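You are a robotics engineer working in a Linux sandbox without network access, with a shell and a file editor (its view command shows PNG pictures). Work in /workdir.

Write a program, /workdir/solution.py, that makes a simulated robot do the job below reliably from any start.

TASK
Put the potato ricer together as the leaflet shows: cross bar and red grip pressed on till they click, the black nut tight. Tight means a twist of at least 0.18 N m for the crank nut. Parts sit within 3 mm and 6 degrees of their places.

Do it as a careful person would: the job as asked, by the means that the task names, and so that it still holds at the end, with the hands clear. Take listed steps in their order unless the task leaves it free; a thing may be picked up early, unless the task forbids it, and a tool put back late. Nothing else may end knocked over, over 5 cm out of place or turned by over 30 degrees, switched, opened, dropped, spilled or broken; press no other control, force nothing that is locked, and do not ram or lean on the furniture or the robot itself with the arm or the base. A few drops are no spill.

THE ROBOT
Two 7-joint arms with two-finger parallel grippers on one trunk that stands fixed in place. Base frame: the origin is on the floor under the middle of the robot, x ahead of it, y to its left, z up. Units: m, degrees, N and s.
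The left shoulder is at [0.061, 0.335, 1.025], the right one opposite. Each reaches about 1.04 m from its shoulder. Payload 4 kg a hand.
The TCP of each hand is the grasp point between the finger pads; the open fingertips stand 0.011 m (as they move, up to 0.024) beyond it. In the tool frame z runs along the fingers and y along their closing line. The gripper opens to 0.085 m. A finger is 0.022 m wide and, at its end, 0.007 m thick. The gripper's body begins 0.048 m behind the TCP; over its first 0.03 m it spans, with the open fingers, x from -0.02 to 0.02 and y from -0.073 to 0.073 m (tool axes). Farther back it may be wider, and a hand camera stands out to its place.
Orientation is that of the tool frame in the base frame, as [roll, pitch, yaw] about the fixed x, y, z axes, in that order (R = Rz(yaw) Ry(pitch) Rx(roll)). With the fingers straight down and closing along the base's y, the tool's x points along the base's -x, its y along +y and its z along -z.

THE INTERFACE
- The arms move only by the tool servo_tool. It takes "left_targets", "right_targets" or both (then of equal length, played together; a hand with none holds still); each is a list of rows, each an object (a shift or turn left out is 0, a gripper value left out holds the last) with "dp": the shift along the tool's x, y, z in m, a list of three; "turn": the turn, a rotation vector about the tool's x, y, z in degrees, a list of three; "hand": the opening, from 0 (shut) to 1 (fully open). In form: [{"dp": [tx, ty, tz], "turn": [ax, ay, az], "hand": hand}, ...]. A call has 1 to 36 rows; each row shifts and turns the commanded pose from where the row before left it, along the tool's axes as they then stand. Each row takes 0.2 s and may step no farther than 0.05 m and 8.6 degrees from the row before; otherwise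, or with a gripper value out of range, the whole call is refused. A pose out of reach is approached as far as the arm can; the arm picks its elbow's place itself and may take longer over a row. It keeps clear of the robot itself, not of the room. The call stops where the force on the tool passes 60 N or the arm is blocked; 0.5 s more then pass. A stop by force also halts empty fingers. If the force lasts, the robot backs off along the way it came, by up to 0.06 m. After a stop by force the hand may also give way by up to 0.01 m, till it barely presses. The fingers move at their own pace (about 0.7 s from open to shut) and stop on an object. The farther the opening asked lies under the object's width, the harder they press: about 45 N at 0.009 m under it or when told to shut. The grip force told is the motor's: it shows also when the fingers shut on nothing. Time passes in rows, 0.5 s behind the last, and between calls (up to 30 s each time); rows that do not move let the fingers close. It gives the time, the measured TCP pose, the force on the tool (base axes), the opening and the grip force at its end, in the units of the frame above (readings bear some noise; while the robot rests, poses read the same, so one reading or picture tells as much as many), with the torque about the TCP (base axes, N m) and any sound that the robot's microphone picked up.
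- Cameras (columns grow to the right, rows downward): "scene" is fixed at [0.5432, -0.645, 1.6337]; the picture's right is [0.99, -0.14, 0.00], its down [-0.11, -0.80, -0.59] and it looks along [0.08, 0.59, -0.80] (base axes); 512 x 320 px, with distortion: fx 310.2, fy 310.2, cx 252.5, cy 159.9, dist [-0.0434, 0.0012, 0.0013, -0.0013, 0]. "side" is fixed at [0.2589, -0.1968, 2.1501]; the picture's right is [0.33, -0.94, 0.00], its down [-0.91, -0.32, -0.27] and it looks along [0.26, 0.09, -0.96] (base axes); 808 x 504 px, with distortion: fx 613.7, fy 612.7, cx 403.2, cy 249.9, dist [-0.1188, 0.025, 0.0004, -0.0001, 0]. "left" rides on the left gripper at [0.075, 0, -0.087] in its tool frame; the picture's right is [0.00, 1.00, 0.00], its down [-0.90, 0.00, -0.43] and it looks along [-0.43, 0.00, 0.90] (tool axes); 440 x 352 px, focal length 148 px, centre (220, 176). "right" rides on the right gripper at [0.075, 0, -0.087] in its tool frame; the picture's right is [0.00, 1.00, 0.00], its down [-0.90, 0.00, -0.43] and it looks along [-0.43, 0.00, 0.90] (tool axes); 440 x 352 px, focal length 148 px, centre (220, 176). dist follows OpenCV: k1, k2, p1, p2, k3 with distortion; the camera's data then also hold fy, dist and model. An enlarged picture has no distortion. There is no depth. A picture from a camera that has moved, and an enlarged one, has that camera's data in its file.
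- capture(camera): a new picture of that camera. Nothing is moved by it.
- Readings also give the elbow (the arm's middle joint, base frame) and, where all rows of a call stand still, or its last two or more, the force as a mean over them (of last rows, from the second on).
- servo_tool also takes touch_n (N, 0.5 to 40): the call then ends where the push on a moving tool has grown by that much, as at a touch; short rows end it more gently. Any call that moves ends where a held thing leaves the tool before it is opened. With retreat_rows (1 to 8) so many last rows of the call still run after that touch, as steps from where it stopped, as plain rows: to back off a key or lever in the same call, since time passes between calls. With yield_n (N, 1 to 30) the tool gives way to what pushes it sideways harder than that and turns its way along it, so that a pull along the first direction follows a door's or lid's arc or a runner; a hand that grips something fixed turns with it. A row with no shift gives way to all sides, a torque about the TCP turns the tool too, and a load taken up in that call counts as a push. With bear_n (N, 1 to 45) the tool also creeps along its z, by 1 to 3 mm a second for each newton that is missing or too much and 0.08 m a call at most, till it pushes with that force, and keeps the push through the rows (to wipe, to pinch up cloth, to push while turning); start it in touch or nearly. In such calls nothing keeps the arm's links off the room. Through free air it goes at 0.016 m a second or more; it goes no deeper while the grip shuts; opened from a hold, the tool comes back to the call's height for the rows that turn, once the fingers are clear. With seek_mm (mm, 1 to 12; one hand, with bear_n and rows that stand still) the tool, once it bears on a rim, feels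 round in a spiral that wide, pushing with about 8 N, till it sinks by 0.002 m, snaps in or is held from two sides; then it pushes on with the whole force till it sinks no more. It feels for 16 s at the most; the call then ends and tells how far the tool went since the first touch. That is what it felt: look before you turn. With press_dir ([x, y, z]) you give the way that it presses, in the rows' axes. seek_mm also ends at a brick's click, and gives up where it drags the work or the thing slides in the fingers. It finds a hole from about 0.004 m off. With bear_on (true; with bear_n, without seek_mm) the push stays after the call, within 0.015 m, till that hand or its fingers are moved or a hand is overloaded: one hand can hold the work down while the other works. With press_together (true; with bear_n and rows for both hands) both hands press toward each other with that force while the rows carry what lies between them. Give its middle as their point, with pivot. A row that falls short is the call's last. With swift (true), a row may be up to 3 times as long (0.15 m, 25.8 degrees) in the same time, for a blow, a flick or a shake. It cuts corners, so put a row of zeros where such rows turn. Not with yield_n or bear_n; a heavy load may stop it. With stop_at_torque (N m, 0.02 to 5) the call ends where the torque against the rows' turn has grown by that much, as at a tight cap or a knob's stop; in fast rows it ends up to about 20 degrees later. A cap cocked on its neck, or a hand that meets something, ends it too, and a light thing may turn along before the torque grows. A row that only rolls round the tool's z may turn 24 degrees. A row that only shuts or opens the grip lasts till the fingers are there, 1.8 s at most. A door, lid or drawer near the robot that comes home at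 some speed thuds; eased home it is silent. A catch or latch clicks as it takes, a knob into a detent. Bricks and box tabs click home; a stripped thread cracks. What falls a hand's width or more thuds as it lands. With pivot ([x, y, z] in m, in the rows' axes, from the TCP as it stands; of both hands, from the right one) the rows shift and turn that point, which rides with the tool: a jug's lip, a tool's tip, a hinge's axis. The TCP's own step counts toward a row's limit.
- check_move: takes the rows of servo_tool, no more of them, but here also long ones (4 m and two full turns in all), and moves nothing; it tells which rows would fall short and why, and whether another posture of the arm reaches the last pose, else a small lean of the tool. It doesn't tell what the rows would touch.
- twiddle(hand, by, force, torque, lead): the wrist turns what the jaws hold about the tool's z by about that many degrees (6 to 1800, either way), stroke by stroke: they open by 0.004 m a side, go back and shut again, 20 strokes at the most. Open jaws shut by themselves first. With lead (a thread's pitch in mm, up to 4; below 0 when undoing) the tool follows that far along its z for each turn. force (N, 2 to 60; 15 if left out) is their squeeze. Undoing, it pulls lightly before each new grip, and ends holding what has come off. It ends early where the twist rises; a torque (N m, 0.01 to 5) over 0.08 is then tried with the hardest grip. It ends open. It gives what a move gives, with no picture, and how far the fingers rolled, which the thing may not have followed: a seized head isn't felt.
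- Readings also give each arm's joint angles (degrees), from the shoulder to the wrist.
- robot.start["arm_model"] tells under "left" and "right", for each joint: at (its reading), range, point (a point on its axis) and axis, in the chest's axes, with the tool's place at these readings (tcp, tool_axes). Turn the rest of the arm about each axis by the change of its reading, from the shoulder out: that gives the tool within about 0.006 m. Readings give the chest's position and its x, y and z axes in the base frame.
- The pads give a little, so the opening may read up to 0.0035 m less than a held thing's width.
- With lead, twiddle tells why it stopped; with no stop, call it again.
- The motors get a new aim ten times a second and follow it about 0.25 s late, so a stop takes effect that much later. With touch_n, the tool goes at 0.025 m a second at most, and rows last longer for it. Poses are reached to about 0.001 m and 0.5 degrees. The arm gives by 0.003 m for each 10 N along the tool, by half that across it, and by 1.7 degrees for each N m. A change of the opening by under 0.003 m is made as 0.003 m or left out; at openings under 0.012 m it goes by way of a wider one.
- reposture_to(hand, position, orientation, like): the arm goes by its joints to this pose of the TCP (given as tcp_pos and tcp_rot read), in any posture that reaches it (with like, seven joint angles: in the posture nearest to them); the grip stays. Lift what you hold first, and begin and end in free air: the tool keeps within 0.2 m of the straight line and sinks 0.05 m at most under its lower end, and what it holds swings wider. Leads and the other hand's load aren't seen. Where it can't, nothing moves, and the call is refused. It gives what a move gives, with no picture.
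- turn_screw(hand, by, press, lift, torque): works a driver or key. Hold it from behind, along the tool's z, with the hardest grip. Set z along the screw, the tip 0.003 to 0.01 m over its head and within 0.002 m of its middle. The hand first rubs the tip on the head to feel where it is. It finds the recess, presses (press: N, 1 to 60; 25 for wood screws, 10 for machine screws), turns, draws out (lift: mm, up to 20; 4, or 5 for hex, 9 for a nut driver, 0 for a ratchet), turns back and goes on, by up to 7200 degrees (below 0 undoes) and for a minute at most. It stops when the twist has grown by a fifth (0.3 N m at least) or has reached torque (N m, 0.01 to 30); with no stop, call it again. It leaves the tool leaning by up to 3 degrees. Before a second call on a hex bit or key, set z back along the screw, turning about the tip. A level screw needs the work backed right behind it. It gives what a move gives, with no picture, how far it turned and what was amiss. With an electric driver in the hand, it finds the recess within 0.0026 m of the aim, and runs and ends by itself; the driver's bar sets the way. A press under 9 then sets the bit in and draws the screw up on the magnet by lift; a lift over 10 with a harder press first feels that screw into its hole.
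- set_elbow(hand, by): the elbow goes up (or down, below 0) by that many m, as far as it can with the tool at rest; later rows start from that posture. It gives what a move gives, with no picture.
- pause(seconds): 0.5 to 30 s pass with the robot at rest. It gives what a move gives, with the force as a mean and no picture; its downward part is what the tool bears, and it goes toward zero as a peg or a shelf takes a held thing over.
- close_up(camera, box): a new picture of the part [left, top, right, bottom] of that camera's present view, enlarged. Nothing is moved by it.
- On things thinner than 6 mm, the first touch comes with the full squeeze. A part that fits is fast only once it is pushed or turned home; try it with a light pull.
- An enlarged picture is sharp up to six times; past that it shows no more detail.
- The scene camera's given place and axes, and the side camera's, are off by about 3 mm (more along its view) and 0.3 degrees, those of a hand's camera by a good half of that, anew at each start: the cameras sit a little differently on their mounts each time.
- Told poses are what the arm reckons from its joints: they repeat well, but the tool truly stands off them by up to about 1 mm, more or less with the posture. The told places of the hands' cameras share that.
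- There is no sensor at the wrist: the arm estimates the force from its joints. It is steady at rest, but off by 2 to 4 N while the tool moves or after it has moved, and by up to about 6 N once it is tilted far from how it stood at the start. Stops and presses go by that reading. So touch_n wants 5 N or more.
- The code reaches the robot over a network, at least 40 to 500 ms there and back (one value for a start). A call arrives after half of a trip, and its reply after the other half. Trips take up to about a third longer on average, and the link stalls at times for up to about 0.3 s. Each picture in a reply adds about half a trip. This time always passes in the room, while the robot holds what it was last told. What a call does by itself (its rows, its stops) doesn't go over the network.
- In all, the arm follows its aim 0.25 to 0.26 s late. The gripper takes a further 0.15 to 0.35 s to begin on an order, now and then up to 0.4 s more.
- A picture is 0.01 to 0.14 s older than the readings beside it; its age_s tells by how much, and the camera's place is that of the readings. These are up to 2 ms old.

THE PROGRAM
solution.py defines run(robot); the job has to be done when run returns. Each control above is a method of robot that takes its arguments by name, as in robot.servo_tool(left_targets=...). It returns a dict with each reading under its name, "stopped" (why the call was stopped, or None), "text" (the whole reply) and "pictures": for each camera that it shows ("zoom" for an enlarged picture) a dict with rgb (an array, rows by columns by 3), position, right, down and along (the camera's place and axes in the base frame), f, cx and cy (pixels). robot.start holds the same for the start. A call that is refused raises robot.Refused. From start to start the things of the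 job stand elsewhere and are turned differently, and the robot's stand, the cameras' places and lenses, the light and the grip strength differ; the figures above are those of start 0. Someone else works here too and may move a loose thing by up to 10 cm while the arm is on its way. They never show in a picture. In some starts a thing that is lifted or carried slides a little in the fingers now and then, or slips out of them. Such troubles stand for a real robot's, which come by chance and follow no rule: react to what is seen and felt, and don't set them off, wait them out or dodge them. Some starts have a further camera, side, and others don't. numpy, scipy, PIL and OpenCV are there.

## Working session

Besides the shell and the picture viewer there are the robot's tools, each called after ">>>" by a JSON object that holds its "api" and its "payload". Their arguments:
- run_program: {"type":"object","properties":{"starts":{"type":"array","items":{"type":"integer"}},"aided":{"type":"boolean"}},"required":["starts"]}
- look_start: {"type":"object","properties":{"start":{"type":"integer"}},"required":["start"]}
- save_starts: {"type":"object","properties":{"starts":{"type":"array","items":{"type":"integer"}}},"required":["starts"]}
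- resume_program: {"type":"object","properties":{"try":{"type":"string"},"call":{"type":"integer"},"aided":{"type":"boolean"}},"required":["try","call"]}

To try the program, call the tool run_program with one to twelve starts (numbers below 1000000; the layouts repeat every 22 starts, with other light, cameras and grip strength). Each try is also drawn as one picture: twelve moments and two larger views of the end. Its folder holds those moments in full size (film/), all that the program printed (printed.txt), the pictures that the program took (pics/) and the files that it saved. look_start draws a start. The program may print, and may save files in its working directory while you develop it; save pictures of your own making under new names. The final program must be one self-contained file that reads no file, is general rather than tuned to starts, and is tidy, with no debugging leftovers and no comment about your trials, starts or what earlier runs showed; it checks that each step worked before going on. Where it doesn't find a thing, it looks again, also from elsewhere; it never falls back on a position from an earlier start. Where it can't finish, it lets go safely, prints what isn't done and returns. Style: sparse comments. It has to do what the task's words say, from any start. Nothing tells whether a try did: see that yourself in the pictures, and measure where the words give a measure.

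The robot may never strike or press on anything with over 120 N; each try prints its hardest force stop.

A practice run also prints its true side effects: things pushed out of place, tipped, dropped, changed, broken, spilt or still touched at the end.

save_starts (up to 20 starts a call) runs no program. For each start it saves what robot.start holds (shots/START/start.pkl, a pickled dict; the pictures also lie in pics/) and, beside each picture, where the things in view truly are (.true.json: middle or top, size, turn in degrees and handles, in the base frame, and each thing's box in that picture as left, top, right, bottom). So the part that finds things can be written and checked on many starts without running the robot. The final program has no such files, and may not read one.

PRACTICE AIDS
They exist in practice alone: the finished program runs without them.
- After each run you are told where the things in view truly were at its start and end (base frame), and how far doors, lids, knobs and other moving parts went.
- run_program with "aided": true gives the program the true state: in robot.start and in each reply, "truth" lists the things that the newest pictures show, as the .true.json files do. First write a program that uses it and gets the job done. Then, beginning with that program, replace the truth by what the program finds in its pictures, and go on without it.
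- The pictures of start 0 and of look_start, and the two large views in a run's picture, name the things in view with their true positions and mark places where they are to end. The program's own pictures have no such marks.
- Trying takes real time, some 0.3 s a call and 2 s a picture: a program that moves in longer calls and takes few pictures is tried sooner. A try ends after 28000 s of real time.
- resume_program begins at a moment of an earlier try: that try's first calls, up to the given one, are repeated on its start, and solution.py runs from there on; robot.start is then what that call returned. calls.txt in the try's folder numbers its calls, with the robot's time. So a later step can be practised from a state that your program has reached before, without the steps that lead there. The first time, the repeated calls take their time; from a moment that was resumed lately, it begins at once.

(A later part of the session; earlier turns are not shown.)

```bash
cd /workdir && sed -n 290,448p dev/src/60_job.py
```

```text
        lowest = max(tops + [TABLE]) + max(hang, 0.028) + 0.012 if far else 0
        routes, detours = [[goal]] if min(here[2, 3], goal[2, 3]) >= lowest else [], []
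        for height in np.arange(max(lowest, min(here[2, 3], goal[2, 3])), 1.2, 0.025):
            up, over = (hand.pulled_in(shifted(T, UP * max(height - T[2, 3], 0))) for T in (here, goal))
            a, b = hand.coordinates(up), hand.coordinates(over)
            routes.append([up, hand.pulled_in(pose((a + b)[:3] / 2, tool_axes(*(a + b)[3:] / 2))), over, goal])
            detours.append([up, *[hand.pulled_in(pose(c[:3], tool_axes(c[3]))) for c in (a, (a + b) / 2, b)], over, goal])
        best = (np.inf, None)
        for cost, route in [(0.05 * k + extra, r) for extra, kind in ((0, routes), (20, detours)) for k, r in enumerate(kind)]:
            for point in hand.course(route, 0.015, 8)[1:]:
                T = pose(point[:3], tool_axes(*point[3:]))
                room = self.room(hand, obstacles, T, gap or 0)
                wish = min(0.02, *(spare - 0.002 + 0.15 * norm((T - end)[:2, 3]) for spare, end in zip(ends, (here, goal))))
                blocked = room < min(wish, 0.003) - 0.001 or norm(T[:3, 3] - WRIST * T[:3, 2] - hand.shoulder) > REACH + 0.008
                cost += np.inf if blocked else (max(wish - room, 0) / 0.008) ** 2
                if cost >= best[0]:
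                    break
            else:
                best = (cost, route)
        if best[1] is None:
            raise Trouble(f'the {hand.name} hand has no free way')
        hand.move(*best[1], gap=gap, within=within)

    def let_go(self, hand, name, T):
        """Opens the fingers and lifts them clear of the part that now stands at T."""
        hand.held, self.places[name] = None, T
        hand.jaws(hand.gap + 0.013)
        self.withdraw(hand, name)

    def withdraw(self, hand, name):
        tops = [apply(self.places[n], MODELS[n].corners)[:, 2].max() for n in (self.fitted if name in self.fitted else [name])]
        here, obstacles = hand.aimed(), self.obstacles(hand)
        height = max(max(tops) + 0.04 - here[2, 3], 0.01)
        ways = [UP * height, here[:3, 2] * height / here[2, 2]]
        way = max(ways, key=lambda w: min(obstacles.room_along(shifted(here, w / 3), hand.gap, w * 2 / 3), 0.004)
                  - float(hand.strain(shifted(here, w)) == np.inf))
        hand.move(shifted(here, way), within=0.005)

    # ------------------------------------------------------------ the steps

    def seat(self, name, yaw):
        """The pose of a part on the assembly, with a yaw as near to the given one as it may have."""
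        under = self.places[self.target(name)[1]]
        if name in ('bar', 'crank'):
            yaw += wrap(yaw_of(self.places['bowl' if name == 'bar' else 'paddle']) - yaw, 180)
        return upright(at(apply(under, (CRANK_RADIUS * (name == 'grip'), 0, 0)), PARTS[name].seat), yaw)

    def seats(self, name):
        if name == 'paddle':
            handy = bearing(self.places['bowl'][:3, 3] - self.hands[0].shoulder)
            return [(self.seat(name, handy + a), (wrap(a, 180) / 40) ** 2) for a in HEADINGS]
        if name in ('bar', 'crank'):
            first = yaw_of(self.seat(name, 0))
            return [(self.seat(name, first + a), 0) for a in (0, 180)]
        return [(self.seat(name, a), 0) for a in HEADINGS]

    def planner(self, name):
        return Planner(self.hands, name, self.things(name), self.seats(name), self.barred)

    def reach_for(self, name):
        """Plans a move, and looks at the part from close by until the plan suits what it sees."""
        for _ in range(12):
            T = self.places[name]
            move, final = self.planner(name).plan(T, self.table_room)
            hand, tool, gap = move.hand, move.grasp.tool, move.grasp.width + SPREAD
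            above, end = shifted(tool, move.approach), move.goal @ inverse(T) @ tool
            self.park(self.rig.other(hand), hand.tool, tool, end)
            if not hand.can([above, tool, above, shifted(end, UP * (PARTS[name].entry + 0.01 - PARTS[name].seat if final else 0.03)), end]):
                if hand.flipped():
                    self.park(hand)
                else:
                    self.barred.append((hand, tool))
                continue
            hand.gap, was = gap, hand.gap
            lookout = self.vantage(hand, above, MODELS[name], T, self.things(name))
            hand.gap = was
            self.travel(hand, lookout, gap)
            seen = self.places[name] = self.inspect(hand, name, tool[:3, 3])
            tool = seen @ inverse(T) @ tool
            distance, angle = apart(seen, T)
            if (distance < 0.015 and angle < 20 and hand.strain(tool) < np.inf
                    and Obstacles(self.things(name)).room_along(tool, gap, move.approach) > 0.002):
                return move._replace(grasp=move.grasp._replace(tool=tool)), final
        raise Trouble(f'no hand can get at the {NAMES[name]}')

    def take(self, name, move):
        hand, (tool, width, exact), T = move.hand, move.grasp, self.places[name]
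        self.barred.append((hand, tool))
        self.travel(hand, shifted(tool, move.approach), within=0.001)
        blocked = hand.feel(-move.approach, 10) and hand.miss(tool)[0] > 0.004
        if not blocked:
            hand.move(tool, within=0.001)
            hand.jaws(0)
        if blocked or not min(width, PARTS[name].width) - 0.0045 < hand.gap < width + 0.004:
            hand.jaws(width + SPREAD)
            hand.move(shifted(tool, move.approach))
            raise Trouble(f"the fingers {'touched something above' if blocked else 'missed'} the {NAMES[name]}")
        self.barred.pop()
        G = inverse(hand.tool) @ T
        G[1, 3] = (inverse(tool) @ T)[1, 3]
        hand.held = (name, G)
        self.shown = self.held_pose(hand, G)[0]
        if norm(move.slide):
            hand.move(shifted(hand.aimed(), 0.002 * UP))
            if hand.feel(move.slide, 9):
                raise Trouble(f'the {NAMES[name]} is caught')
        hand.move(shifted(hand.aimed(), 0.025 * UP), within=0.005)

    def follow_slide(self, hand):
        """Takes account of how the held part has slid in the fingers."""
        name, G = hand.held
        shown, gain = self.held_pose(hand, self.shown)
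        if gain > 0.06:
            hand.held, self.shown = (name, shown @ inverse(self.shown) @ G), shown

    def set_down(self, hand, goal):
        name = hand.held[0]
        self.travel(hand, shifted(goal @ inverse(hand.held[1]), 0.02 * UP))
        self.follow_slide(hand)
        hand.move(shifted(goal @ inverse(hand.held[1]), 0.008 * UP))
        hand.feel(-0.018 * UP, 6)
        self.let_go(hand, name, goal)

    def insert(self, hand, goal):
        name, part = hand.held[0], PARTS[hand.held[0]]
        rise = part.entry - part.seat

        def height():
            return (hand.tool @ hand.held[1])[2, 3] - part.seat

        for attempt in range(3):
            lift = max(rise + 0.012, 0.858 - part.seat)
            self.sight(hand, name, hand.pulled_in(shifted(goal @ inverse(hand.held[1]), (lift + part.sag) * UP)))
            goal = self.seat(name, yaw_of(goal))
            self.follow_slide(hand)
            tool = goal @ inverse(hand.held[1])
            hand.move(shifted(tool, lift * UP), shifted(tool, (rise + 0.004) * UP), within=0.0005)
            free = hand.force
            hand.feel(-(rise + 0.009) * UP)
            for _ in range(4):
                before = height()
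                if before < part.slack:
                    break
                hand.bear(10, seek_mm=3)
                hand.ease(free)
                if height() > part.slack:
                    hand.feel(-(height() + 0.005) * UP, 9)
                if height() > before - 0.0015:
                    break
            if height() < part.slack:
                self.follow_slide(hand)
            if height() < part.slack:
                drag = at((hand.tool - tool)[:3, 3], 0)
                self.bowl_is_at(shifted(self.places['bowl'], drag))
                return shifted(goal, drag), free
            hand.move(shifted(hand.aimed(), (lift - height()) * UP), within=0.004)
        raise Trouble(f'the {NAMES[name]} does not go on')

    def press_home(self, name):
```

```bash
cd /workdir && sed -n 165,185p runs/046_start64/calls.txt | cut -c1-330; ls runs/046_start64 | head -40
```

```text
165 204.1 s servo_tool
166 204.8 s servo_tool
167 205.6 s servo_tool
168 206.4 s servo_tool
169 207.9 s servo_tool
170 208.9 s servo_tool
171 210.4 s servo_tool
172 211.2 s servo_tool
173 212.1 s servo_tool
174 213.6 s servo_tool
175 215.4 s servo_tool
176 217.1 s servo_tool
177 218.5 s servo_tool
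178 220.2 s servo_tool
179 223.6 s servo_tool
180 223.6 s close_up
181 223.7 s close_up
182 223.8 s close_up
183 223.9 s close_up
184 224.8 s close_up
185 224.9 s close_up
calls.txt
dbg_001_ident_disc.jpg
dbg_001_ident_disc.pkl
dbg_002_insp_disc.jpg
dbg_002_insp_disc.pkl
dbg_003_held_disc.jpg
dbg_003_held_disc.pkl
dbg_004_sight_disc.jpg
dbg_004_sight_disc.pkl
dbg_005_held_disc.jpg
dbg_005_held_disc.pkl
dbg_006_held_disc.jpg
dbg_006_held_disc.pkl
dbg_007_ident_paddle.jpg
dbg_007_ident_paddle.pkl
dbg_008_insp_paddle.jpg
dbg_008_insp_paddle.pkl
dbg_009_held_paddle.jpg
dbg_009_held_paddle.pkl
dbg_010_sight_paddle.jpg
dbg_010_sight_paddle.pkl
dbg_011_held_paddle.jpg
dbg_011_held_paddle.pkl
dbg_012_held_paddle.jpg
dbg_012_held_paddle.pkl
dbg_013_ident_spring.jpg
dbg_013_ident_spring.pkl
dbg_014_insp_spring.jpg
dbg_014_insp_spring.pkl
dbg_015_held_spring.jpg
dbg_015_held_spring.pkl
dbg_016_sight_spring.jpg
dbg_016_sight_spring.pkl
dbg_017_held_spring.jpg
dbg_017_held_spring.pkl
dbg_018_held_spring.jpg
dbg_018_held_spring.pkl
dbg_019_ident_bar.jpg
dbg_019_ident_bar.pkl
dbg_020_insp_bar.jpg
```

```bash
cd /workdir && cat dev/src/10_geom.py dev/src/20_models.py dev/src/30_fit.py
```

```text
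"""Puts the potato ricer together with two arms, guided by the hand cameras and by touch."""
import contextlib
import functools
import itertools
from collections import namedtuple

import cv2
import numpy as np
from scipy.spatial import ConvexHull, cKDTree
from scipy.spatial.transform import Rotation

TABLE = 0.74
UP = np.array([0.0, 0.0, 1.0])


# ---------------------------------------------------------------- geometry

def unit(angle):
    return np.array([np.cos(np.radians(angle)), np.sin(np.radians(angle)), 0.0])


def wrap(angle, period=360):
    return (angle + period / 2) % period - period / 2


def bearing(v):
    return np.degrees(np.arctan2(v[1], v[0]))


def norm(v):
    return np.linalg.norm(v, axis=-1)


def at(p, z):
    return np.array([p[0], p[1], z])


def spin(axis, angle):
    return Rotation.from_rotvec(np.asarray(axis, float) * angle, degrees=True).as_matrix()


def pose(p=(0, 0, 0), R=np.eye(3)):
    T = np.eye(4)
    T[:3, :3], T[:3, 3] = R, p
    return T


def upright(p, yaw=0.0):
    return pose(p, spin(UP, yaw))


def inverse(T):
    return pose(-T[:3, :3].T @ T[:3, 3], T[:3, :3].T)


def apply(T, P):
    return np.asarray(P, float) @ T[:3, :3].T + T[:3, 3]


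def shifted(T, d):
    return pose(T[:3, 3] + d, T[:3, :3])


def turned(T, centre, axis, angle):
    R = spin(axis, angle)
    return pose(centre + R @ (T[:3, 3] - centre), R @ T[:3, :3])


def at_axis(T, other):
    """The pose T moved onto the plumb line through another one."""
    return pose(at(other[:3, 3], T[2, 3]), T[:3, :3])


def yaw_of(T):
    return bearing(T[:3, 0])


def lean_of(T):
    return np.degrees(np.arccos(np.clip(T[2, 2], -1, 1)))


def lies(T):
    return bool(lean_of(T) > 20)


def upside_down(T):
    return bool(lean_of(T) > 150)


def apart(A, B):
    """The distance and the angle between two poses."""
    return norm(A[:3, 3] - B[:3, 3]), np.degrees(Rotation.from_matrix(A[:3, :3] @ B[:3, :3].T).magnitude())


def tool_axes(heading, tilt=0.0, roll=0.0):
    """Fingers down with the camera toward heading; a positive tilt swings the fingers that way."""
    return Rotation.from_euler('ZYX', [heading, -tilt, 180 + roll], degrees=True).as_matrix()


def tool_angles(R, near):
    heading, pitch, roll = Rotation.from_matrix(R).as_euler('ZYX', degrees=True)
    return np.array([near + wrap(heading - near), -pitch, wrap(roll - 180)])


# ---------------------------------------------------------------- shapes, given in mm

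def ring(radius, z, x=0.0, y=0.0, count=None):
    a = np.linspace(0, 2 * np.pi, count or (72 if radius > 30 else 32), endpoint=False)
    return np.c_[x + radius * np.cos(a), y + radius * np.sin(a), np.full(len(a), float(z))]


def lathe(*profile, x=0.0, y=0.0):
    count = 72 if max(r for r, _ in profile) > 30 else 32
    return np.vstack([ring(r, z, x, y, count) for r, z in profile])


def block(xs, ys, zs):
    return np.array(list(itertools.product(xs, ys, zs)), float)


def rod(a, b, radius):
    a, b = np.array(a, float), np.array(b, float)
    across = np.linalg.svd((b - a)[None])[2][1:]
    section = ring(radius, 0, count=16)[:, :2] @ across
    return np.vstack([a + section, b + section])


def loop(points):
    return np.vstack([points, points[:1]])


def spaced(a, b, counts):
    """Points spread along the segments a-b, and the segment that each lies on."""
    index = np.repeat(np.arange(len(a)), counts)
    share = (np.arange(len(index)) - np.repeat(np.cumsum(counts) - counts, counts) + 0.5) / counts[index]
    return a[index] + (b - a)[index] * share[:, None], index


class Solid:
    def __init__(self, points):
        points = np.asarray(points, float) / 1000
        hull = ConvexHull(points)
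        self.corners = points[hull.vertices]
        self.planes = np.unique(hull.equations.round(6), axis=0)
        self.triangles = points[hull.simplices]
        normals, edges = hull.equations[:, :3], []
        for i, k in itertools.product(range(len(normals)), range(3)):
            j = hull.neighbors[i, k]
            if i < j and normals[i] @ normals[j] < 0.9999:
                edges.append([*np.delete(self.triangles[i], k, axis=0), normals[i], normals[j]])
        self.edges = np.array(edges)

    def hides(self, points, eye):
        depth = points @ self.planes[:, :3].T + self.planes[:, 3] + 2e-4
        rate = (eye - points) @ self.planes[:, :3].T
        reach = -depth / np.where(np.abs(rate) < 1e-12, 1e-12, rate)
        enter = np.where(rate < 0, reach, 0).max(1, initial=0)
        return enter < np.where(rate >= 0, reach, 1).min(1, initial=1)

    def skin(self, step):
        found = [self.corners]
        for a, b, c in self.triangles:
            n = int(max(norm(b - a), norm(c - a), norm(c - b)) / step) + 1
            u, v = np.array([(i, j) for i in range(n + 1) for j in range(n + 1 - i)]).T / n
            found.append(a + u[:, None] * (b - a) + v[:, None] * (c - a))
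        return np.vstack(found)


class Model:
    """Convex solids whose edges show, plain ones whose edges don't, and further lines."""

    def __init__(self, solids=(), plain=(), lines=(), hollow=None):
        drawn = [Solid(s) for s in solids]
        self.solids = drawn + [Solid(s) for s in plain]
        edges = [s.edges for s in drawn]
        for line in lines:
            line = np.asarray(line, float) / 1000
            edges.append(np.stack([line[:-1], line[1:], 0 * line[1:], 0 * line[1:]], 1))
        self.edges = np.concatenate(edges) if edges else np.zeros((0, 4, 3))
        self.corners = np.vstack([s.corners for s in self.solids] + [self.edges[:, 0], self.edges[:, 1]])
        self.middle = (self.corners.min(0) + self.corners.max(0)) / 2
        self.radius = norm(self.corners - self.middle).max()
        self.hollow, self._skin = hollow, None

    @property
    def skin(self):
        if self._skin is None:
            step = 0.003 if self.radius < 0.11 else 0.005 if self.radius < 0.2 else 0.012
            points = np.vstack([s.skin(step) for s in self.solids])
            if self.hollow:
                points = points[~self.hollow(points)]
            self._skin = points[np.unique(np.round(points / step), axis=0, return_index=True)[1]]
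        return self._skin

    def hides(self, T, points, eye):
        back = inverse(T)
        points, eye = apply(back, points), apply(back, eye)
        hidden = np.zeros(len(points), bool)
        for solid in self.solids:
            hidden |= solid.hides(points, eye)
        return hidden

    def outline(self, T, eye, spacing):
        """Points and tangents, in the model's frame, of the edges that face the eye."""
        eye = apply(inverse(T), eye)
        a, b, n1, n2 = self.edges.transpose(1, 0, 2)
        sight = eye - (a + b) / 2
        f1, f2 = (n1 * sight).sum(1) > 0, (n2 * sight).sum(1) > 0
        keep = (f1 != f2) | (f1 & ((n1 * n2).sum(1) < 0.8)) | (norm(n1) == 0)
        a, b, sight = a[keep], b[keep], sight[keep]
        ends = np.cumsum(norm(np.cross(b - a, sight)) / norm(sight) ** 2 / spacing).astype(int)
        points, index = spaced(a, b, np.diff(ends, prepend=0))
        seen = ~self.hides(np.eye(4), points, eye)
        return points[seen], ((b - a) / norm(b - a)[:, None])[index][seen]


def blades():
    pieces, lines = [], []
    for start in (0, 180):
        def rim(radius, share, lift=0.0):
            return at(radius * unit(start + 120 * share), 3.5 + 16 * share + lift)
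        shares = np.linspace(0, 1, 13)
        for k in (0, 4, 8):
            pieces.append([rim(r, s, dz) for r in (11, 53) for s in shares[k:k + 5] for dz in (-2.5, -1)])
        lines.append([rim(12, 0)] + [rim(53, s) for s in shares] + [rim(12, 1)])
    return pieces, lines


def lobes(z):
    return [at((14.5 + 0.6 * (-1) ** (k // 3 % 2) * (1 if k % 3 == 1 else 0.5)) * unit(5 * k), z) for k in range(73)]


def coil(z):
    return [at(6.9 * unit(20 * k), z + 5.5 * k / 18) for k in range(128)]


def legs():
    pieces = []
    for angle in (30, 150, 270):
        d = unit(angle)
        pieces += [lathe((9, 0), (9, 6), x=100 * d[0], y=100 * d[1]), rod(at(100 * d, 5), at(96 * d, 32), 3.5),
                   rod(at(96 * d, 32), at(68 * d, 50), 3.5)]
    return pieces


SHAFT_TOP = [lathe((5, 27), (5, 86)), block((-4, 4), (-4, 4), (86, 96)), lathe((3, 96), (3, 108.4), (2.4, 109))]
HANDLE = [rod((-104, 0, 80), (-195, 0, 80), 11), rod((-84, 0, 80), (-104, 0, 80), 4)]
HANDLE_LINE = np.linspace((-0.110, 0, 0.08), (-0.19, 0, 0.08), 12)
RIM = [loop(ring(92.3, 104)), loop(ring(88, 104))]
RIM_MODEL = Model(plain=[lathe((1, 0), (1, 1))], lines=RIM)
PIN = lathe((4, 6), (4, 27), (3, 28), x=72)
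PIN_MODEL = Model([PIN], lines=[[(55, -8, 6), *[(72, 0, 6) + 8 * unit(a) for a in range(-90, 91, 15)], (55, 8, 6)]])
SHAFT_MODEL = Model([lathe((5, 76), (5, 86))] + SHAFT_TOP[1:])
MODELS = {
    'bowl': Model(HANDLE + legs(), [lathe((54, 27), (63, 28), (92.3, 104))], RIM,
                  hollow=lambda p: (p[:, 2] > 0.1035) & (norm(p[:, :2]) < 0.087)),
    'disc': Model([lathe((59, 0), (59, 3)), lathe((7, 3), (7, 21), (5, 23))]),
    'paddle': Model([lathe((12, 0), (12, 27))] + SHAFT_TOP, *blades()),
    'spring': Model([lathe((8.5, 1), (8.5, 40))], lines=[loop(ring(6.1, 40))]),
    'bar': Model([block((-98, 98), (-11, 11), (11, 14)), lathe((11, 14), (11, 24))],
                 [block((s * 92, s * 98), (-11, 11), (0, 11)) for s in (-1, 1)], [loop(ring(5.75, 24))]),
    'crank': Model([lathe((11, 0), (11, 12)), np.vstack([block((8,), (-8, 8), (0, 6)), lathe((8, 0), (8, 6), x=72)]),
                    PIN], lines=[loop(ring(6.15, 12, count=8)[1::2])]),
    'nut': Model(plain=[lathe((14, 0), (14, 15), (13.1, 18))], lines=[lobes(0), lobes(15), loop(ring(13.15, 18))]),
    'grip': Model([lathe((8.5, 0), (13.2, 12), (14, 26), (11.9, 35), (5.7, 38.6))], lines=[loop(ring(12, 35))]),
}
# Other edges show on these parts when they lie.
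LYING = {
    'spring': Model(plain=[lathe((5.7, 1), (5.7, 40))], lines=[coil(-0.1), coil(2.1)]),
    'nut': Model([lathe((7, 0), (14.4, 3.3), (14.4, 15), (12.6, 18))], lines=[loop(ring(3.4, 0))]),
}


def finger_reach(gap):
    """How far the fingertips stand beyond the TCP."""
    return np.interp(gap, [0.021, 0.030, 0.042, 0.059, 0.085], [0.024, 0.0236, 0.0224, 0.019, 0.011])


def hand_boxes(gap):
    """The gripper as boxes (low and high corner) in the tool frame; the first two are the pads."""
    g, tip = gap * 500, finger_reach(gap) * 1000
    sided = [(11, g, g + 7, tip - 38, tip), (7.5, g + 6, g + 13, tip - 46, tip - 8),
             (20, 0.8 * g + 3, g + 28, tip - 62, tip - 42), (20, 0, 0.5 * g + 48, tip - 80, tip - 62),
             (20, 0, 0.3 * g + 63, -112, tip - 80)]
    boxes = [((-x, min(s * a, s * b), z0), (x, max(s * a, s * b), z1)) for x, a, b, z0, z1 in sided for s in (1, -1)]
    boxes += [((-32, -32, -100), (32, 32, -54)), ((-44, -44, -380), (44, 44, -92)), ((38, -15, -120), (102, 15, -82)),
              ((-58, -25, -128), (-34, 25, -84)), ((38, -47, -185), (84, 47, -138))]
    return np.array(boxes) / 1000


@functools.lru_cache(None)
def hand_model(gap_mm, count=None):
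    return Model(plain=[block(*(1000 * box.T + [-0.5, 0.5])) for box in hand_boxes(gap_mm / 1000)[:count]])


def pad_model(gap):
    g, corner = gap * 500 - 0.4, np.radians([0, 22.5, 45, 67.5, 90])
    half = [(10.8, -26.5)] + [(6 + 4.8 * np.cos(a), 6.2 + 4.8 * np.sin(a)) for a in corner]
    profile = half + [(-x, z) for x, z in half]
    return Model([[(x, s * y, z) for x, z in profile for y in (g, g + 6.7)] for s in (-1, 1)],
                 lines=[[(x, s * (g + 1.7), z) for x, z in half[:4]] for s in (-1, 1)])


def resting(name, R):
    """The pose of a part that lies in the attitude R with its middle over the origin."""
    model = MODELS[name]
    return pose(at(-R @ model.middle, TABLE - (model.corners @ R[2]).min()), R)


def tipped(angle):
    return spin((0, 1, 0), -angle)


STANDING = np.eye(3)
# For each way that a part can lie: its attitude, and the yaws that look different.
RESTS = {
    'disc': [(STANDING, [0])],
    'paddle': [(STANDING, range(0, 180, 15)), (tipped(113.4) @ spin(UP, 22.3), range(0, 360, 12))],
    'bar': [(STANDING, range(0, 180, 6))],
    'crank': [(STANDING, range(0, 360, 10))],
    'grip': [(tipped(83), range(0, 360, 20)), (STANDING, [0])],
    'nut': [(STANDING, [0]), (tipped(89), range(0, 180, 20))],
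    'spring': [(STANDING, [0]), (tipped(89), range(0, 180, 15))],
}
AFTER_A_FALL = {
    'bar': [(spin((1, 0, 0), 90), range(0, 360, 5))],
    'crank': [(tipped(-2.4) @ spin((1, 0, 0), roll), range(0, 360, 8)) for roll in (90, -90)],
    'nut': [(tipped(180), [0])],
}
NAMES = {'bowl': 'bowl', 'disc': 'sieve disc', 'paddle': 'paddle', 'spring': 'spring', 'bar': 'cross bar',
         'crank': 'crank arm', 'nut': 'nut', 'grip': 'red grip'}
COLOURS = {'grip': 'red', 'nut': 'black'}


# ---------------------------------------------------------------- fitting models to pictures

DIRECTIONS = 12


class View:
    def __init__(self, picture, eye=None, blockers=()):
        self.rgb = np.asarray(picture['rgb'])
        self.eye = np.asarray(picture['position'] if eye is None else eye, float)
        self.axes = np.array([picture['right'], picture['down'], picture['along']], float)
        self.f, self.centre = picture['f'], np.array([picture['cx'], picture['cy']]) - 0.5
        self.size = np.array(self.rgb.shape[1::-1])
        self.blockers = list(blockers)
        self._edges = {}

    def project(self, points):
        local = (points - self.eye) @ self.axes.T
        return self.centre + self.f * local[..., :2] / np.maximum(local[..., 2:], 1e-3)

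    def on_plane(self, pixels, z):
        pixels = np.asarray(pixels, float)
        ray = np.concatenate([(pixels - self.centre) / self.f, np.ones(pixels.shape[:-1] + (1,))], -1) @ self.axes
        return self.eye + ray * (z - self.eye[2]) / np.minimum(ray[..., 2:], -1e-3)

    def shows(self, points, others=()):
        pixels = self.project(points)
        seen = ((pixels > 3) & (pixels < self.size - 4)).all(-1)
        for model, T in (*self.blockers, *others):
            seen[seen] = ~model.hides(T, points[seen], self.eye)
        return seen

    def edges(self, slack):
        """Edge strength for each direction, stacked; slack (pixels) widens the ridges."""
        if slack not in self._edges:
            self._edges[slack] = self._spread(slack) if slack else self._ridges()
        return self._edges[slack]

    def _ridges(self):
        r, g, b = cv2.split(cv2.GaussianBlur(np.log(self.rgb.astype(np.float32) + 30), (0, 0), 0.9))
        channels = cv2.merge([(r + g + b) / 3, (r + g) / 2 - b, 0.7 * (r - g)])
        gx, gy = (cv2.Scharr(channels, cv2.CV_32F, *d) / 32 for d in ((1, 0), (0, 1)))
        xx, xy, yy = (gx * gx).sum(2), (gx * gy).sum(2), (gy * gy).sum(2)
        strength = np.sqrt(xx + yy)
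        scale = cv2.GaussianBlur(cv2.dilate(strength, np.ones((5, 5))), (0, 0), 1) + 2.5 * np.median(strength) + 0.004
        along = []
        for k in range(DIRECTIONS):
            c, s = (float(v) for v in unit(180 * k / DIRECTIONS)[:2])
            along.append(np.sqrt(np.maximum(c * c * xx + 2 * c * s * xy + s * s * yy, 0)))
        return np.vstack([np.maximum(along[k] - along[k - DIRECTIONS // 2], 0) / scale for k in range(DIRECTIONS)])

    def _spread(self, slack):
        disk = cv2.getStructuringElement(cv2.MORPH_ELLIPSE, (2 * slack - 1,) * 2)
        return cv2.GaussianBlur(cv2.dilate(self.edges(0), disk), (0, 0), 0.6 * slack)

    def respond(self, points, tangents, slack):
        pixels = self.project(points)
        run = self.project(points + 1e-4 * tangents) - pixels
        k = np.round(np.arctan2(run[..., 0], -run[..., 1]) / np.pi * DIRECTIONS) % DIRECTIONS
        inside = ((pixels > 1) & (pixels < self.size - 2)).all(-1)
        u, v = pixels[..., 0].astype(np.float32), (pixels[..., 1] + k * self.size[1]).astype(np.float32)
        return cv2.remap(self.edges(slack), u, v, cv2.INTER_LINEAR) * inside


class Fit:
    """Searches the pose in which a model's edges lie best on the edges of one or more views.

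    shifts and turns list the freedoms as (direction, range in m) and (axis, range in degrees).
    """

    def __init__(self, views, model, T, shifts, turns=(), others=(), pivot=None, stiffness=0.02):
        self.views, self.model, self.others, self.stiffness = views, model, others, stiffness
        self.start, self.pivot = T, apply(T, model.middle) if pivot is None else pivot
        self.moves = np.array([np.r_[np.multiply(d, r), 0, 0, 0] for d, r in shifts] +
                              [np.r_[0, 0, 0, np.multiply(a, np.radians(r))] for a, r in turns])
        self.T, self.score, self.seen = T, 0.0, 0.0
        if self._sample(T):
            self._search()

    def _poses(self, values):
        move = values @ self.moves
        R = Rotation.from_rotvec(move[:, 3:]).as_matrix()
        return R @ self.start[:3, :3], self.pivot + move[:, :3] + R @ (self.start[:3, 3] - self.pivot)

    def _sample(self, T):
        self.samples, total = [], 0
        for view in self.views:
            points, tangents = self.model.outline(T, view.eye, 2.5 / view.f)
            seen = np.flatnonzero(view.shows(apply(T, points), self.others))
            total += len(points)
            if len(seen):
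                self.samples.append((view, points[seen], tangents[seen]))
        count = sum(len(s[1]) for s in self.samples)
        self.seen = count / max(total, 1)
        return count >= 8

    def _rate(self, values, slack):
        R, p = self._poses(values)
        R, responses = R.transpose(0, 2, 1), []
        thin = 1 + sum(len(s[1]) for s in self.samples) // (120 if slack else 500)
        for view, points, tangents in self.samples:
            responses.append(view.respond(points[::thin] @ R + p[:, None], tangents[::thin] @ R, slack))
        return np.hstack(responses).mean(1) - self.stiffness * (values ** 2).sum(1)

    def _pixels(self):
        """How far the edges travel over the range of each freedom."""
        R, p = self._poses(0.01 * np.eye(len(self.moves)))
        travel = [norm(v.project(pts @ R.transpose(0, 2, 1) + p[:, None]) - v.project(apply(self.start, pts)))
                  for v, pts, _ in self.samples]
        return np.maximum(100 * np.percentile(np.hstack(travel), 80, axis=1), 1.0)

    def _climb(self, value, step, slack, rounds):
        around = np.array(list(itertools.product((0, -1, 1), repeat=len(value))))
        for _ in range(rounds):
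            values = np.clip(value + around * step, -1.2, 1.2)
            rates = self._rate(values, slack)
            value = values[rates.argmax()]
            if rates.argmax() == 0:
                break
        return value, rates.max()

    def _search(self):
        pixels = self._pixels()
        slack = next((s for s in (2, 4, 8) if np.prod(2 * np.ceil(pixels / (1.5 * s)) + 1) < 12000), 16)
        axes = [np.linspace(-1, 1, 2 * int(np.ceil(n / (1.5 * slack))) + 1) for n in pixels]
        grid = np.array(list(itertools.product(*axes)))
        rates = np.concatenate([self._rate(part, slack) for part in np.array_split(grid, 1 + len(grid) // 2000)])
        tried = []
        for _ in range(min(len(grid), 3 + slack)):
            value = grid[rates.argmax()]
            rates[np.abs((grid - value) * pixels).max(1) < 2 * slack] = -9
            for s in (8, 4, 2):
                if s <= slack:
                    value, _ = self._climb(value, 0.6 * s / pixels, s, 4)
            tried.append(self._climb(value, 0.7 / pixels, 0, 6))
        value = max(tried, key=lambda t: t[1])[0]
        for step in (0.5, 0.2, 0.07):
            self.T = pose(*[x[0] for x in self._poses(value[None])][::-1])
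            if not self._sample(self.T):
                return
            value, rate = self._climb(value, step / pixels, 0, 12)
        self.T = pose(*[x[0] for x in self._poses(value[None])][::-1])
        self.score = rate + self.stiffness * (value ** 2).sum()


def level(reach):
    return [((1, 0, 0), reach), ((0, 1, 0), reach)]
```

```bash
cd /workdir && cat dev/src/35_survey.py dev/src/50_plan.py
```

```text
# ---------------------------------------------------------------- finding things on the table

def silhouette(view, model, T, grow=0):
    mask = np.zeros(view.size[::-1], np.uint8)
    for solid in model.solids:
        corners = apply(T, solid.corners)
        if ((corners - view.eye) @ view.axes[2]).max() > 0:
            pixels = np.clip(view.project(corners), -4000, 4000).astype(np.float32)
            cv2.fillConvexPoly(mask, np.round(cv2.convexHull(pixels) * 16).astype(np.int32), 1, shift=4)
    return cv2.dilate(mask, np.ones((2 * grow + 1,) * 2)) if grow else mask


def colour_maps(view):
    """Soft masks of what differs in colour from the table top, and a mask of the top itself."""
    r, g, b = cv2.split(np.log(cv2.GaussianBlur(view.rgb.astype(np.float32), (0, 0), 0.6) + 8))
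    yellow, redness = (r + g) / 2 - b, r - g
    likely = (yellow > 0.3) & (redness < 0.4 * yellow)
    if likely.mean() < 0.02:
        likely[:] = True
    yellow, redness, light = yellow / np.median(yellow[likely]), redness - np.median(redness[likely]), g - np.median(g[likely])
    red = np.clip((redness - 0.35) / 0.2, 0, 1)
    grey = np.clip((0.8 - yellow) / 0.25, 0, 1) * (1 - red)
    dark = np.clip((-0.55 - light) / 0.25, 0, 1)
    return {'red': red, 'black': np.clip((0.95 - yellow) / 0.25, 0, 1) * (1 - red) * np.clip((-0.15 - light) / 0.35, 0, 1),
            'metal': grey * (1 - 0.6 * dark), 'any': np.maximum(red, grey), 'top': (yellow > 0.8) & (np.abs(redness) < 0.12)}


def shows_hole(view, T):
    """Whether the underside of a nut in the pose T would have its dark hole where the view does."""
    pixels = [np.clip(view.project(apply(T, ring(radius, 0) / 1000)), 0, view.size - 1).round().astype(int) for radius in (1.5, 5.5)]
    hole, face = (np.median(view.rgb[p[:, 1], p[:, 0]]) for p in pixels)
    return hole < 0.7 * face


class Survey:
    """What a set of wide views shows. Each thing found is struck out of the views."""

    def __init__(self, views):
        self.views, self.maps, self.open, self.spots = views, [colour_maps(v) for v in views], [], []
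        top = []
        for view, maps in zip(views, self.maps):
            v, u = np.mgrid[:view.size[1], :view.size[0]]
            self.spots.append(view.on_plane(np.dstack([u, v]), TABLE)[..., :2])
            count, labels, stats, _ = cv2.connectedComponentsWithStats(cv2.erode(maps['top'].astype(np.uint8), np.ones((3, 3))))
            if count > 1:
                top.append(self.spots[-1][labels == 1 + stats[1:, cv2.CC_STAT_AREA].argmax()][::3])
        corners = cv2.convexHull(np.vstack(top).astype(np.float32))
        self.table = ConvexHull(cv2.approxPolyDP(corners, 0.003, True)[:, 0]).equations
        for view, spots in zip(views, self.spots):
            free = self.inside(spots) > 0.001
            for model, T in view.blockers:
                free &= silhouette(view, model, T, 2) == 0
            self.open.append(free.astype(np.float32))

    def inside(self, points):
        """How far points lie within the outline of the table."""
        return -(points[..., :2] @ self.table[:, :2].T + self.table[:, 2]).max(-1)

    def strike(self, model, T, grow=3):
        for view, free in zip(self.views, self.open):
            free[silhouette(view, model, T, grow) > 0] = 0

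    def bowl(self):
        circle = np.vstack([ring(r, 104, count=24) for r in (88, 92.3)]) / 1000
        tangents = np.cross(UP, circle) / 0.09
        places = np.array([(x, y, TABLE) for x in np.arange(0.45, 1.05, 0.006) for y in np.arange(-0.5, 0.5, 0.006)])
        rates = sum(v.respond(places[:, None] + circle, np.broadcast_to(tangents, (len(places), 48, 3)), 4).mean(1) for v in self.views)
        fits = []
        for _ in range(3):
            place = places[rates.argmax()]
            rates[norm(places - place) < 0.03] = 0
            fits.append(Fit(self.views, RIM_MODEL, pose(place), level(0.01)))
        best = max(fits, key=lambda f: f.score)
        yaws = np.arange(0, 360, 2.0)
        points = np.array([apply(upright(best.T[:3, 3], yaw), HANDLE_LINE) for yaw in yaws])
        red = sum(cv2.remap(cv2.GaussianBlur(m['red'], (0, 0), 4), *v.project(points).astype(np.float32).transpose(2, 0, 1), cv2.INTER_LINEAR).mean(1)
                  for v, m in zip(self.views, self.maps))
        if best.score < 0.25 or red.max() < 0.3:
            return None
        return Fit(self.views, MODELS['bowl'], upright(best.T[:3, 3], yaws[red.argmax()]), level(0.003), [(UP, 3)], pivot=best.T[:3, 3]).T

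    def leaflet(self):
        """The leaning board as a wedge behind the longest straight edge of any large patch."""
        border = []
        for maps, free, spots in zip(self.maps, self.open, self.spots):
            patch = cv2.morphologyEx(((maps['any'] > 0.5) * free).astype(np.uint8), cv2.MORPH_OPEN, np.ones((5, 5)))
            count, labels, stats, _ = cv2.connectedComponentsWithStats(patch)
            beside = cv2.dilate(maps['top'].astype(np.uint8), np.ones((5, 5))) > 0
            for k in range(1, count):
                blob = spots[labels == k]
                if cv2.contourArea(cv2.convexHull(blob.astype(np.float32))) > 0.016 and np.ptp(blob, axis=0).max() > 0.16:
                    border.append(spots[(labels == k) & beside & (self.inside(spots) > 0.02)])
        border = np.vstack(border) if border else np.zeros((0, 2))
        if len(border) < 50:
            return None
        best = (0,)
        for yaw in np.arange(-60, 60.0):
            depth = border @ unit(yaw)[:2]
            counts, steps = np.histogram(depth, np.arange(depth.min() - 0.004, depth.max() + 0.008, 0.004))
            counts = counts[1:] + counts[:-1]
            best = max(best, (counts.max(), yaw, steps[counts.argmax() + 1]))
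        _, yaw, front = best
        along = border[np.abs(border @ unit(yaw)[:2] - front) < 0.005] @ unit(yaw + 90)[:2]
        ends = 1000 * np.percentile(along, [0.5, 99.5]) + [-5, 5]
        wedge = Model(plain=[[(x, y, z) for x, z in ((-3, 0), (178, 272), (250, 0)) for y in ends]])
        return wedge, upright(at(front * unit(yaw), TABLE), yaw)

    def match(self, name, T):
        """Share of the part's outline that is filled and free around, and the most that a view shows of it."""
        gain = area = most = 0.0
        for view, maps, free in zip(self.views, self.maps, self.open):
            body = silhouette(view, MODELS[name], T)
            if not body.any():
                continue
            rim = cv2.dilate(body, np.ones((7, 7))) - cv2.dilate(body, np.ones((3, 3)))
            shown = (body * free).sum()
            gain += (body * free * maps[COLOURS.get(name, 'metal')]).sum() - (rim * free * maps['any']).sum()
            area += shown
            most = max(most, shown / body.sum() * view.shows(apply(T, MODELS[name].corners)).mean())
        return gain / max(area, 1), most

    def candidates(self, name, rests):
        """For each way that a part can lie, the poses that match a patch, with their quality."""
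        model, rests = MODELS[name], [(resting(name, R), yaws, []) for R, yaws in rests]
        for view, maps, free in zip(self.views, self.maps, self.open):
            own, other = maps[COLOURS.get(name, 'metal')] * free, maps['any'] * free
            count, _, stats, centres = cv2.connectedComponentsWithStats(cv2.dilate((own > 0.5).astype(np.uint8), np.ones((3, 3))))
            for k, (rest, yaws, found) in itertools.product(range(1, count), rests):
                spot = view.on_plane(centres[k], apply(rest, model.middle)[2])
                poses = [upright(at(spot, 0), yaw) @ rest for yaw in yaws]
                if 0.3 < stats[k, cv2.CC_STAT_AREA] / max(silhouette(view, model, poses[0]).sum(), 1) < 60:
                    found.append(max((self._slide(view, model, T, own, other, free, stats[k]) for T in poses), key=lambda f: f[0]))
        for _, _, found in rests:
            rated = []
            for _, T, view in sorted(found, key=lambda f: -f[0])[:5]:
                for option in (T, Fit([view], model, T, level(0.003), [(UP, 6)]).T):
                    quality, shown = self.match(name, option)
                    rated.append((quality * min(1, shown / 0.5), option))
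            yield sorted((r for r in rated if r[0] > 0.3), key=lambda r: -r[0])

    def part(self, name, rests, doubted):
        def trust(T):
            return 0.6 ** sum(norm(apply(T, MODELS[name].middle) - p) < 0.02 for p in doubted)

        rated = [(quality * (0.8 if k else 1) * trust(T), T) for k, found in enumerate(self.candidates(name, rests)) for quality, T in found]
        return max(rated, key=lambda r: r[0], default=(0, None))[1]

    @staticmethod
    def _slide(view, model, T, own, other, free, box):
        """Slides the outline of a part in the pose T over a patch."""
        middle = apply(T, model.middle)
        half = min(int(np.abs(view.project(apply(T, model.corners)) - view.project(middle)).max()) + 5, 260)
        centre = np.round(view.project(middle))
        body = cv2.getRectSubPix(np.pad(silhouette(view, model, T), 1), (2 * half + 1,) * 2, tuple(centre + 1), patchType=cv2.CV_32F)
        rim = cv2.dilate(body, np.ones((7, 7))) - cv2.dilate(body, np.ones((3, 3)))
        pad = half + half // 2
        window = np.s_[box[1]:box[1] + box[3] + 2 * pad, box[0]:box[0] + box[2] + 2 * pad]
        filled, around = (np.pad(m, pad)[window] for m in (own - 0.35 * free, other))
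        gain = cv2.matchTemplate(filled, body, cv2.TM_CCORR) - cv2.matchTemplate(around, rim, cv2.TM_CCORR)
        _, best, _, place = cv2.minMaxLoc(gain)
        pixel = view.project(middle) + np.array(place) + box[:2] - pad + half - centre
        return best / max(body.sum(), 1), shifted(T, view.on_plane(pixel, middle[2]) - middle), view


# ---------------------------------------------------------------- planning

# width: across the grasp; floor: height of the fingertips on the part; waist: where it is taken if it lies;
# seat: height of its base when on; entry: where that first meets the assembly; slack: if it stops no higher
# than this over its seat, it isn't caught; period: of its yaw, 0 if round; sag: how far a long part
# may slide down without leaving the fingers.
Part = namedtuple('Part', 'width floor waist seat entry slack period sag', defaults=[0.0])
PARTS = {
    'disc': Part(0.014, 0.0050, None, 0.770, 0.780, 0.0028, 0),
    'paddle': Part(0.010, 0.0460, 0.072, 0.773, 0.793, 0.0045, 180, 0.04),
    'spring': Part(0.017, 0.0210, 0.025, 0.801, 0.882, 0.0060, 0),
    'bar': Part(0.022, 0.0040, 0.031, 0.834, 0.871, 0.0050, 180),
    'crank': Part(0.022, 0.0022, 0.026, 0.859, 0.882, 0.0040, 360),
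    'nut': Part(0.029, 0.0030, 0.010, 0.877, 0.882, 0.0028, 0),
    'grip': Part(0.028, 0.0160, 0.025, 0.865, 0.887, 0.0060, 0),
}
TIGHT_NUT = 0.871
CRANK_RADIUS = 0.072
PIN_WIDTH = 0.008
TILTS = (0, 10, 20, 30, 40, -10, -20, -30, -40)
HEADINGS = np.arange(-180, 180, 15)
ROOM = 0.012
SPREAD = 0.016

Grasp = namedtuple('Grasp', 'tool width exact')
Move = namedtuple('Move', 'cost hand grasp goal approach slide')


def pinch(point, floor, heading, tilt, width, roll=0, corner=0.006):
    """The tool pose whose pads reach down to floor along the plumb line through point."""
    R, tip = tool_axes(heading, tilt, roll), finger_reach(width)
    contact = R @ [-corner * np.clip(tilt / (25 if corner < 0.008 else 5), -1, 1), 0, tip - 0.011 + corner]
    depth = np.abs(R[2]) @ [0.011, (width + SPREAD) / 2 + 0.006, tip]
    return pose(at(point - contact, floor + depth), R)


def holds(name, T, awkward):
    """Where a part can be taken: (point, floor, heading, width, extra cost); None marks a grasp fit for assembly."""
    part, base, yaw = PARTS[name], T[:3, 3], yaw_of(T)
    if upside_down(T):
        return [(base, TABLE + 0.005, heading, part.width, 0) for heading in HEADINGS]
    if lies(T):
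        along, corners, found = bearing(T[:3, 2]), apply(T, MODELS[name].corners), []
        offset, width = (CRANK_RADIUS, PIN_WIDTH) if name == 'crank' else (0, part.width)
        for shift, twist in itertools.product(*[(0, -0.006, 0.006), (0, -8, 8)] if awkward else [(0,), (0,)]):
            point = apply(T, (offset, 0, part.waist + shift))
            floor = max(point[2] - (0.005 if name == 'nut' else 0.012), TABLE + 0.002)
            found += [(point, floor, along + twist + a, width, abs(twist) / 8 + abs(shift) * 100) for a in (0, 180)]
        for a in range(15, 166, 5 if awkward else 15) if name == 'grip' else ():
            across = corners @ unit(along + a + 90)
            point = (corners[across.argmin()] + corners[across.argmax()]) / 2
            found += [(point, TABLE + 0.002, along + a + b, np.ptp(across), 2) for b in (0, 180)]
        return found
    floor, headings = base[2] + part.floor, range(0, 360, 5) if awkward else HEADINGS
    found = [(base, floor, heading, part.width, None) for heading in ((yaw, yaw + 180) if name in ('bar', 'crank') else headings)]
    if name == 'crank':
        found += [(apply(T, (CRANK_RADIUS, 0, 0)), base[2] + 0.009, heading, PIN_WIDTH, 1.5) for heading in headings]
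    if name == 'bar':
        found += [(apply(T, (x, 0, 0)), floor, yaw + a, part.width, abs(x) / 0.04)
                  for x in (-0.075, -0.05, -0.025, 0.025, 0.05, 0.075) for a in (0, 180)]
        found += [(base, base[2] + 0.016, heading, part.width, 1.5) for heading in headings]
    return found


def grasps(name, T, awkward=False):
    """Grasps with a cost for each. The awkward ones lean sideways too; they only serve to fetch a part."""
    tilts = range(-45, 71, 5) if awkward else TILTS + (45, 52, 60) * lies(T)
    rolls = (0, -8, 8, -15, 15) if awkward else (0,)
    return [(Grasp(pinch(point, floor, heading, tilt, width, roll), width, extra is None and not roll),
             (tilt / 30) ** 2 + 0.3 * (tilt < 0) + (extra or 0) + 0.3 * abs(roll))
            for point, floor, heading, width, extra in holds(name, T, awkward) for tilt in tilts for roll in rolls]


def crowding(room):
    return np.inf if room < 0.003 else 4 * (1 - min(room / ROOM, 1)) ** 2


def cheapest(*moves):
    return min(filter(None, moves), key=lambda move: move.cost, default=None)


class Obstacles:
    def __init__(self, things, keep=None):
        self.points = np.vstack([apply(T, model.skin) for model, T in things] + [[(0, 0, 0)]])
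        if keep:
            self.points = self.points[keep(self.points)]
        self.known = {}

    def tree(self):
        return cKDTree(self.points)

    def room(self, tool, gap):
        """The least distance between the gripper and anything; the pads may come nearer to the table."""
        key = np.round(np.r_[tool[:3].ravel(), gap] * 1000).astype(int).tobytes()
            boxes = hand_boxes(gap)
            lowest = tool[2, 3] + np.minimum(*(boxes * tool[2, :3]).transpose(1, 0, 2)).sum(1) - TABLE
            local = (self.points - tool[:3, 3]) @ tool[:3, :3]
            local = local[(np.abs(local[:, 0] - 0.022) < 0.105) & (np.abs(local[:, 1]) < 0.1) & (local[:, 2] < 0.05)]
            outside = np.maximum(np.maximum(boxes[:, None, 0] - local, local - boxes[:, None, 1]), 0)
            self.known[key] = min(np.sqrt((outside ** 2).sum(-1).min(initial=0.025 ** 2)), lowest[:4].min() + 0.010, lowest[4:].min())

    def part_room(self, name, T):
        skin = MODELS[name].skin
        return min(self.tree.query(apply(T, skin[::1 + len(skin) // 700]), distance_upper_bound=0.03)[0].min(), 0.03)

    def room_along(self, tool, gap, shift):
        steps = np.linspace(0, 1, 2 + int(norm(shift) / 0.02))
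        return min(self.room(shifted(tool, s * shift), gap) for s in steps)


def way_out(name, T, obstacles):
    """The level shifts after which a part can be lifted straight up, shortest first."""
    def clear_above(shift):
        return all(obstacles.part_room(name, shifted(T, shift + UP * z)) > min(0.008, z / 3) for z in np.arange(0.004, 0.12, 0.008))

    if clear_above(np.zeros(3)):
        return [np.zeros(3)]
    found, now = [], min(obstacles.part_room(name, T) - 0.001, 0.004)
    for angle in yaw_of(T) + np.arange(0, 360, 30):
        for length in np.arange(0.01, 0.22, 0.01):
            if obstacles.part_room(name, shifted(T, length * unit(angle) + 0.002 * UP)) < now:
                break
            if clear_above((length - 0.01) * unit(angle)):
                found.append(length * unit(angle))
                break
    return sorted(found, key=norm) or [np.zeros(3)]


class Planner:
    """Chooses hand, grasp and goal for one part, with the other things as they stand."""

    def __init__(self, hands, name, things, seats, barred):
        self.hands, self.name, self.seats, self.barred = hands, name, seats, barred
        self.around = Obstacles(things)
        axis = seats[0][0][:2, 3]
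        self.at_seat = Obstacles(things, lambda p: norm(p[:, :2] - axis) > 0.0135)

    def taking(self, hand, T, grasp, slides):
        """The cost of getting at a grasp and away with the part, the way in and the way out."""
        tool, gap, best = grasp.tool, grasp.width + SPREAD, (np.inf, None, None)
        if self.around.room(tool, gap) < 0.003:
            return best
        height = apply(T, MODELS[self.name].corners)[:, 2].max() + finger_reach(gap) + 0.02 - tool[2, 3]
        for slide in slides[:4]:
            out = min(self.around.room_along(tool, grasp.width, slide), self.around.room_along(shifted(tool, slide), grasp.width, 0.1 * UP))
            out = crowding(out) + 10 * norm(slide) + hand.strain(shifted(tool, slide + 0.03 * UP))
            for approach in (UP * height, tool[:3, 2] * height / tool[2, 2]):
                cost = out + crowding(self.around.room_along(tool, gap, approach)) + hand.strain(shifted(tool, approach))
                if cost < best[0] - 0.5:
                    best = (cost, approach, slide)
        return best

    def best(self, T, goals, seating=False, awkward=False):
        """The cheapest move of the part from T to one of the goals, which are (pose, cost)."""
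        options = [g for g in grasps(self.name, T, awkward) if g[0].exact or not seating]
        if not options or not goals:
            return None
        tools = np.array([g.tool for g, _ in options])
        ends = np.array([G for G, _ in goals])[None] @ (inverse(T) @ tools)[:, None]
        lift = PARTS[self.name].entry + 0.012 - goals[0][0][2, 3] if seating else 0.03
        raised = ends.copy()
        raised[..., 2, 3] += lift
        costs = np.array([c for _, c in options])[:, None] + np.array([c for _, c in goals])
        costs = np.where((ends[..., 2, 2] < (-0.3 if awkward else -0.45)) & (np.abs(ends[..., 2, 1] - tools[:, None, 2, 1]) < 0.1), costs + 3 * (1 + ends[..., 2, 2]) ** 2, np.inf)
        costs = np.array([costs + 2 * h.strain(tools)[:, None] + (2 if seating else 1) * h.strain(raised) for h in self.hands])
        there, slides = self.at_seat if seating else self.around, way_out(self.name, T, self.around)
        best = Move(np.inf, *[None] * 5)
        for h, g in zip(*np.unravel_index(np.argsort(costs.min(2), axis=None), costs.shape[:2])):
            hand, grasp = self.hands[h], options[g][0]
            if not costs[h, g].min() < best.cost:
                break
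            if any(hand is other and np.abs(grasp.tool - tool).max() < 0.1 for other, tool in self.barred):
                continue
            extra, approach, slide = self.taking(hand, T, grasp, slides)
            for k in np.argsort(costs[h, g]):
                cost = costs[h, g, k] + max(extra - 2 * hand.strain(grasp.tool), 0)
                if not cost < best.cost:
                    break
                cost += crowding(there.room_along(ends[g, k], grasp.width + 0.012, lift * UP))
                if cost < best.cost:
                    best = Move(cost, hand, grasp, goals[k][0], approach, slide)
        return best if best.hand else None

    def spots(self, table_room, near):
        """A few free places on the table that are handy for either arm or for both."""
        need = MODELS[self.name].radius + 0.025
        places = np.array([(x, y, TABLE + 0.01) for x in np.arange(0.50, 0.78, 0.02) for y in np.arange(-0.56, 0.57, 0.02)])
        flat = cKDTree(self.around.points[self.around.points[:, 2] < 0.95, :2])
        room = np.minimum(flat.query(places[:, :2])[0], table_room(places) - 0.01) - need
        found = []
        for wish in (near, (0.62, 0.33), (0.62, -0.33), (0.55, 0.1), (0.55, -0.1)):
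            costs = norm(places[:, :2] - wish[:2]) + 2 * np.maximum(0.03 - room, 0) + 9 * (room < -0.01)
            if costs.min() < 9 and all(norm(places[costs.argmin()] - p) > 0.05 for p in found):
                found.append(places[costs.argmin()])
        return [at(p, 0) for p in found]

    def plan(self, T, table_room):
        """The next move: onto the assembly if that is easy, else to a handier pose on the table."""
        direct = None if lies(T) else self.best(T, self.seats, seating=True)
        if direct and direct.cost < 7:
            return direct, True
        spots, standing, stages = self.spots(table_room, T[:3, 3]), resting(self.name, STANDING), []
        for spot in spots:
            onward = None
            for yaw in HEADINGS:
                G = upright(spot, yaw) @ standing
                if onward is None or PARTS[self.name].period and yaw % 30 == 0:
                    onward = self.best(G, self.seats, seating=True) or False
                if onward and (yaw % 30 == 0 or not PARTS[self.name].period):
                    stages.append((G, 5 + onward.cost + norm((spot - T[:3, 3])[:2])))
        staged = self.best(T, stages)
        if lies(T) and (staged is None or staged.cost > 14):
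            attitudes = [tipped(89) @ spin(UP, a) for a in HEADINGS] if upside_down(T) else [spin(UP, -yaw_of(T)) @ T[:3, :3]]
            lying, turns = [resting(self.name, R) for R in attitudes], []
            for spot, yaw in itertools.product(spots, range(0, 360, 45)):
                onward = self.best(upright(spot, yaw) @ lying[0], stages)
                if onward:
                    turns += [(upright(spot, yaw) @ L, 5 + onward.cost + norm((spot - T[:3, 3])[:2])) for L in lying]
            staged, stages = cheapest(staged, self.best(T, turns)), turns
        if staged is None or staged.cost > 20:
            staged = cheapest(staged, self.best(T, stages, awkward=True))
        if direct and (staged is None or direct.cost < staged.cost):
            return direct, True
        if staged is None:
            raise Trouble(f'no hand can get at the {NAMES[self.name]}')
        return staged, False
```

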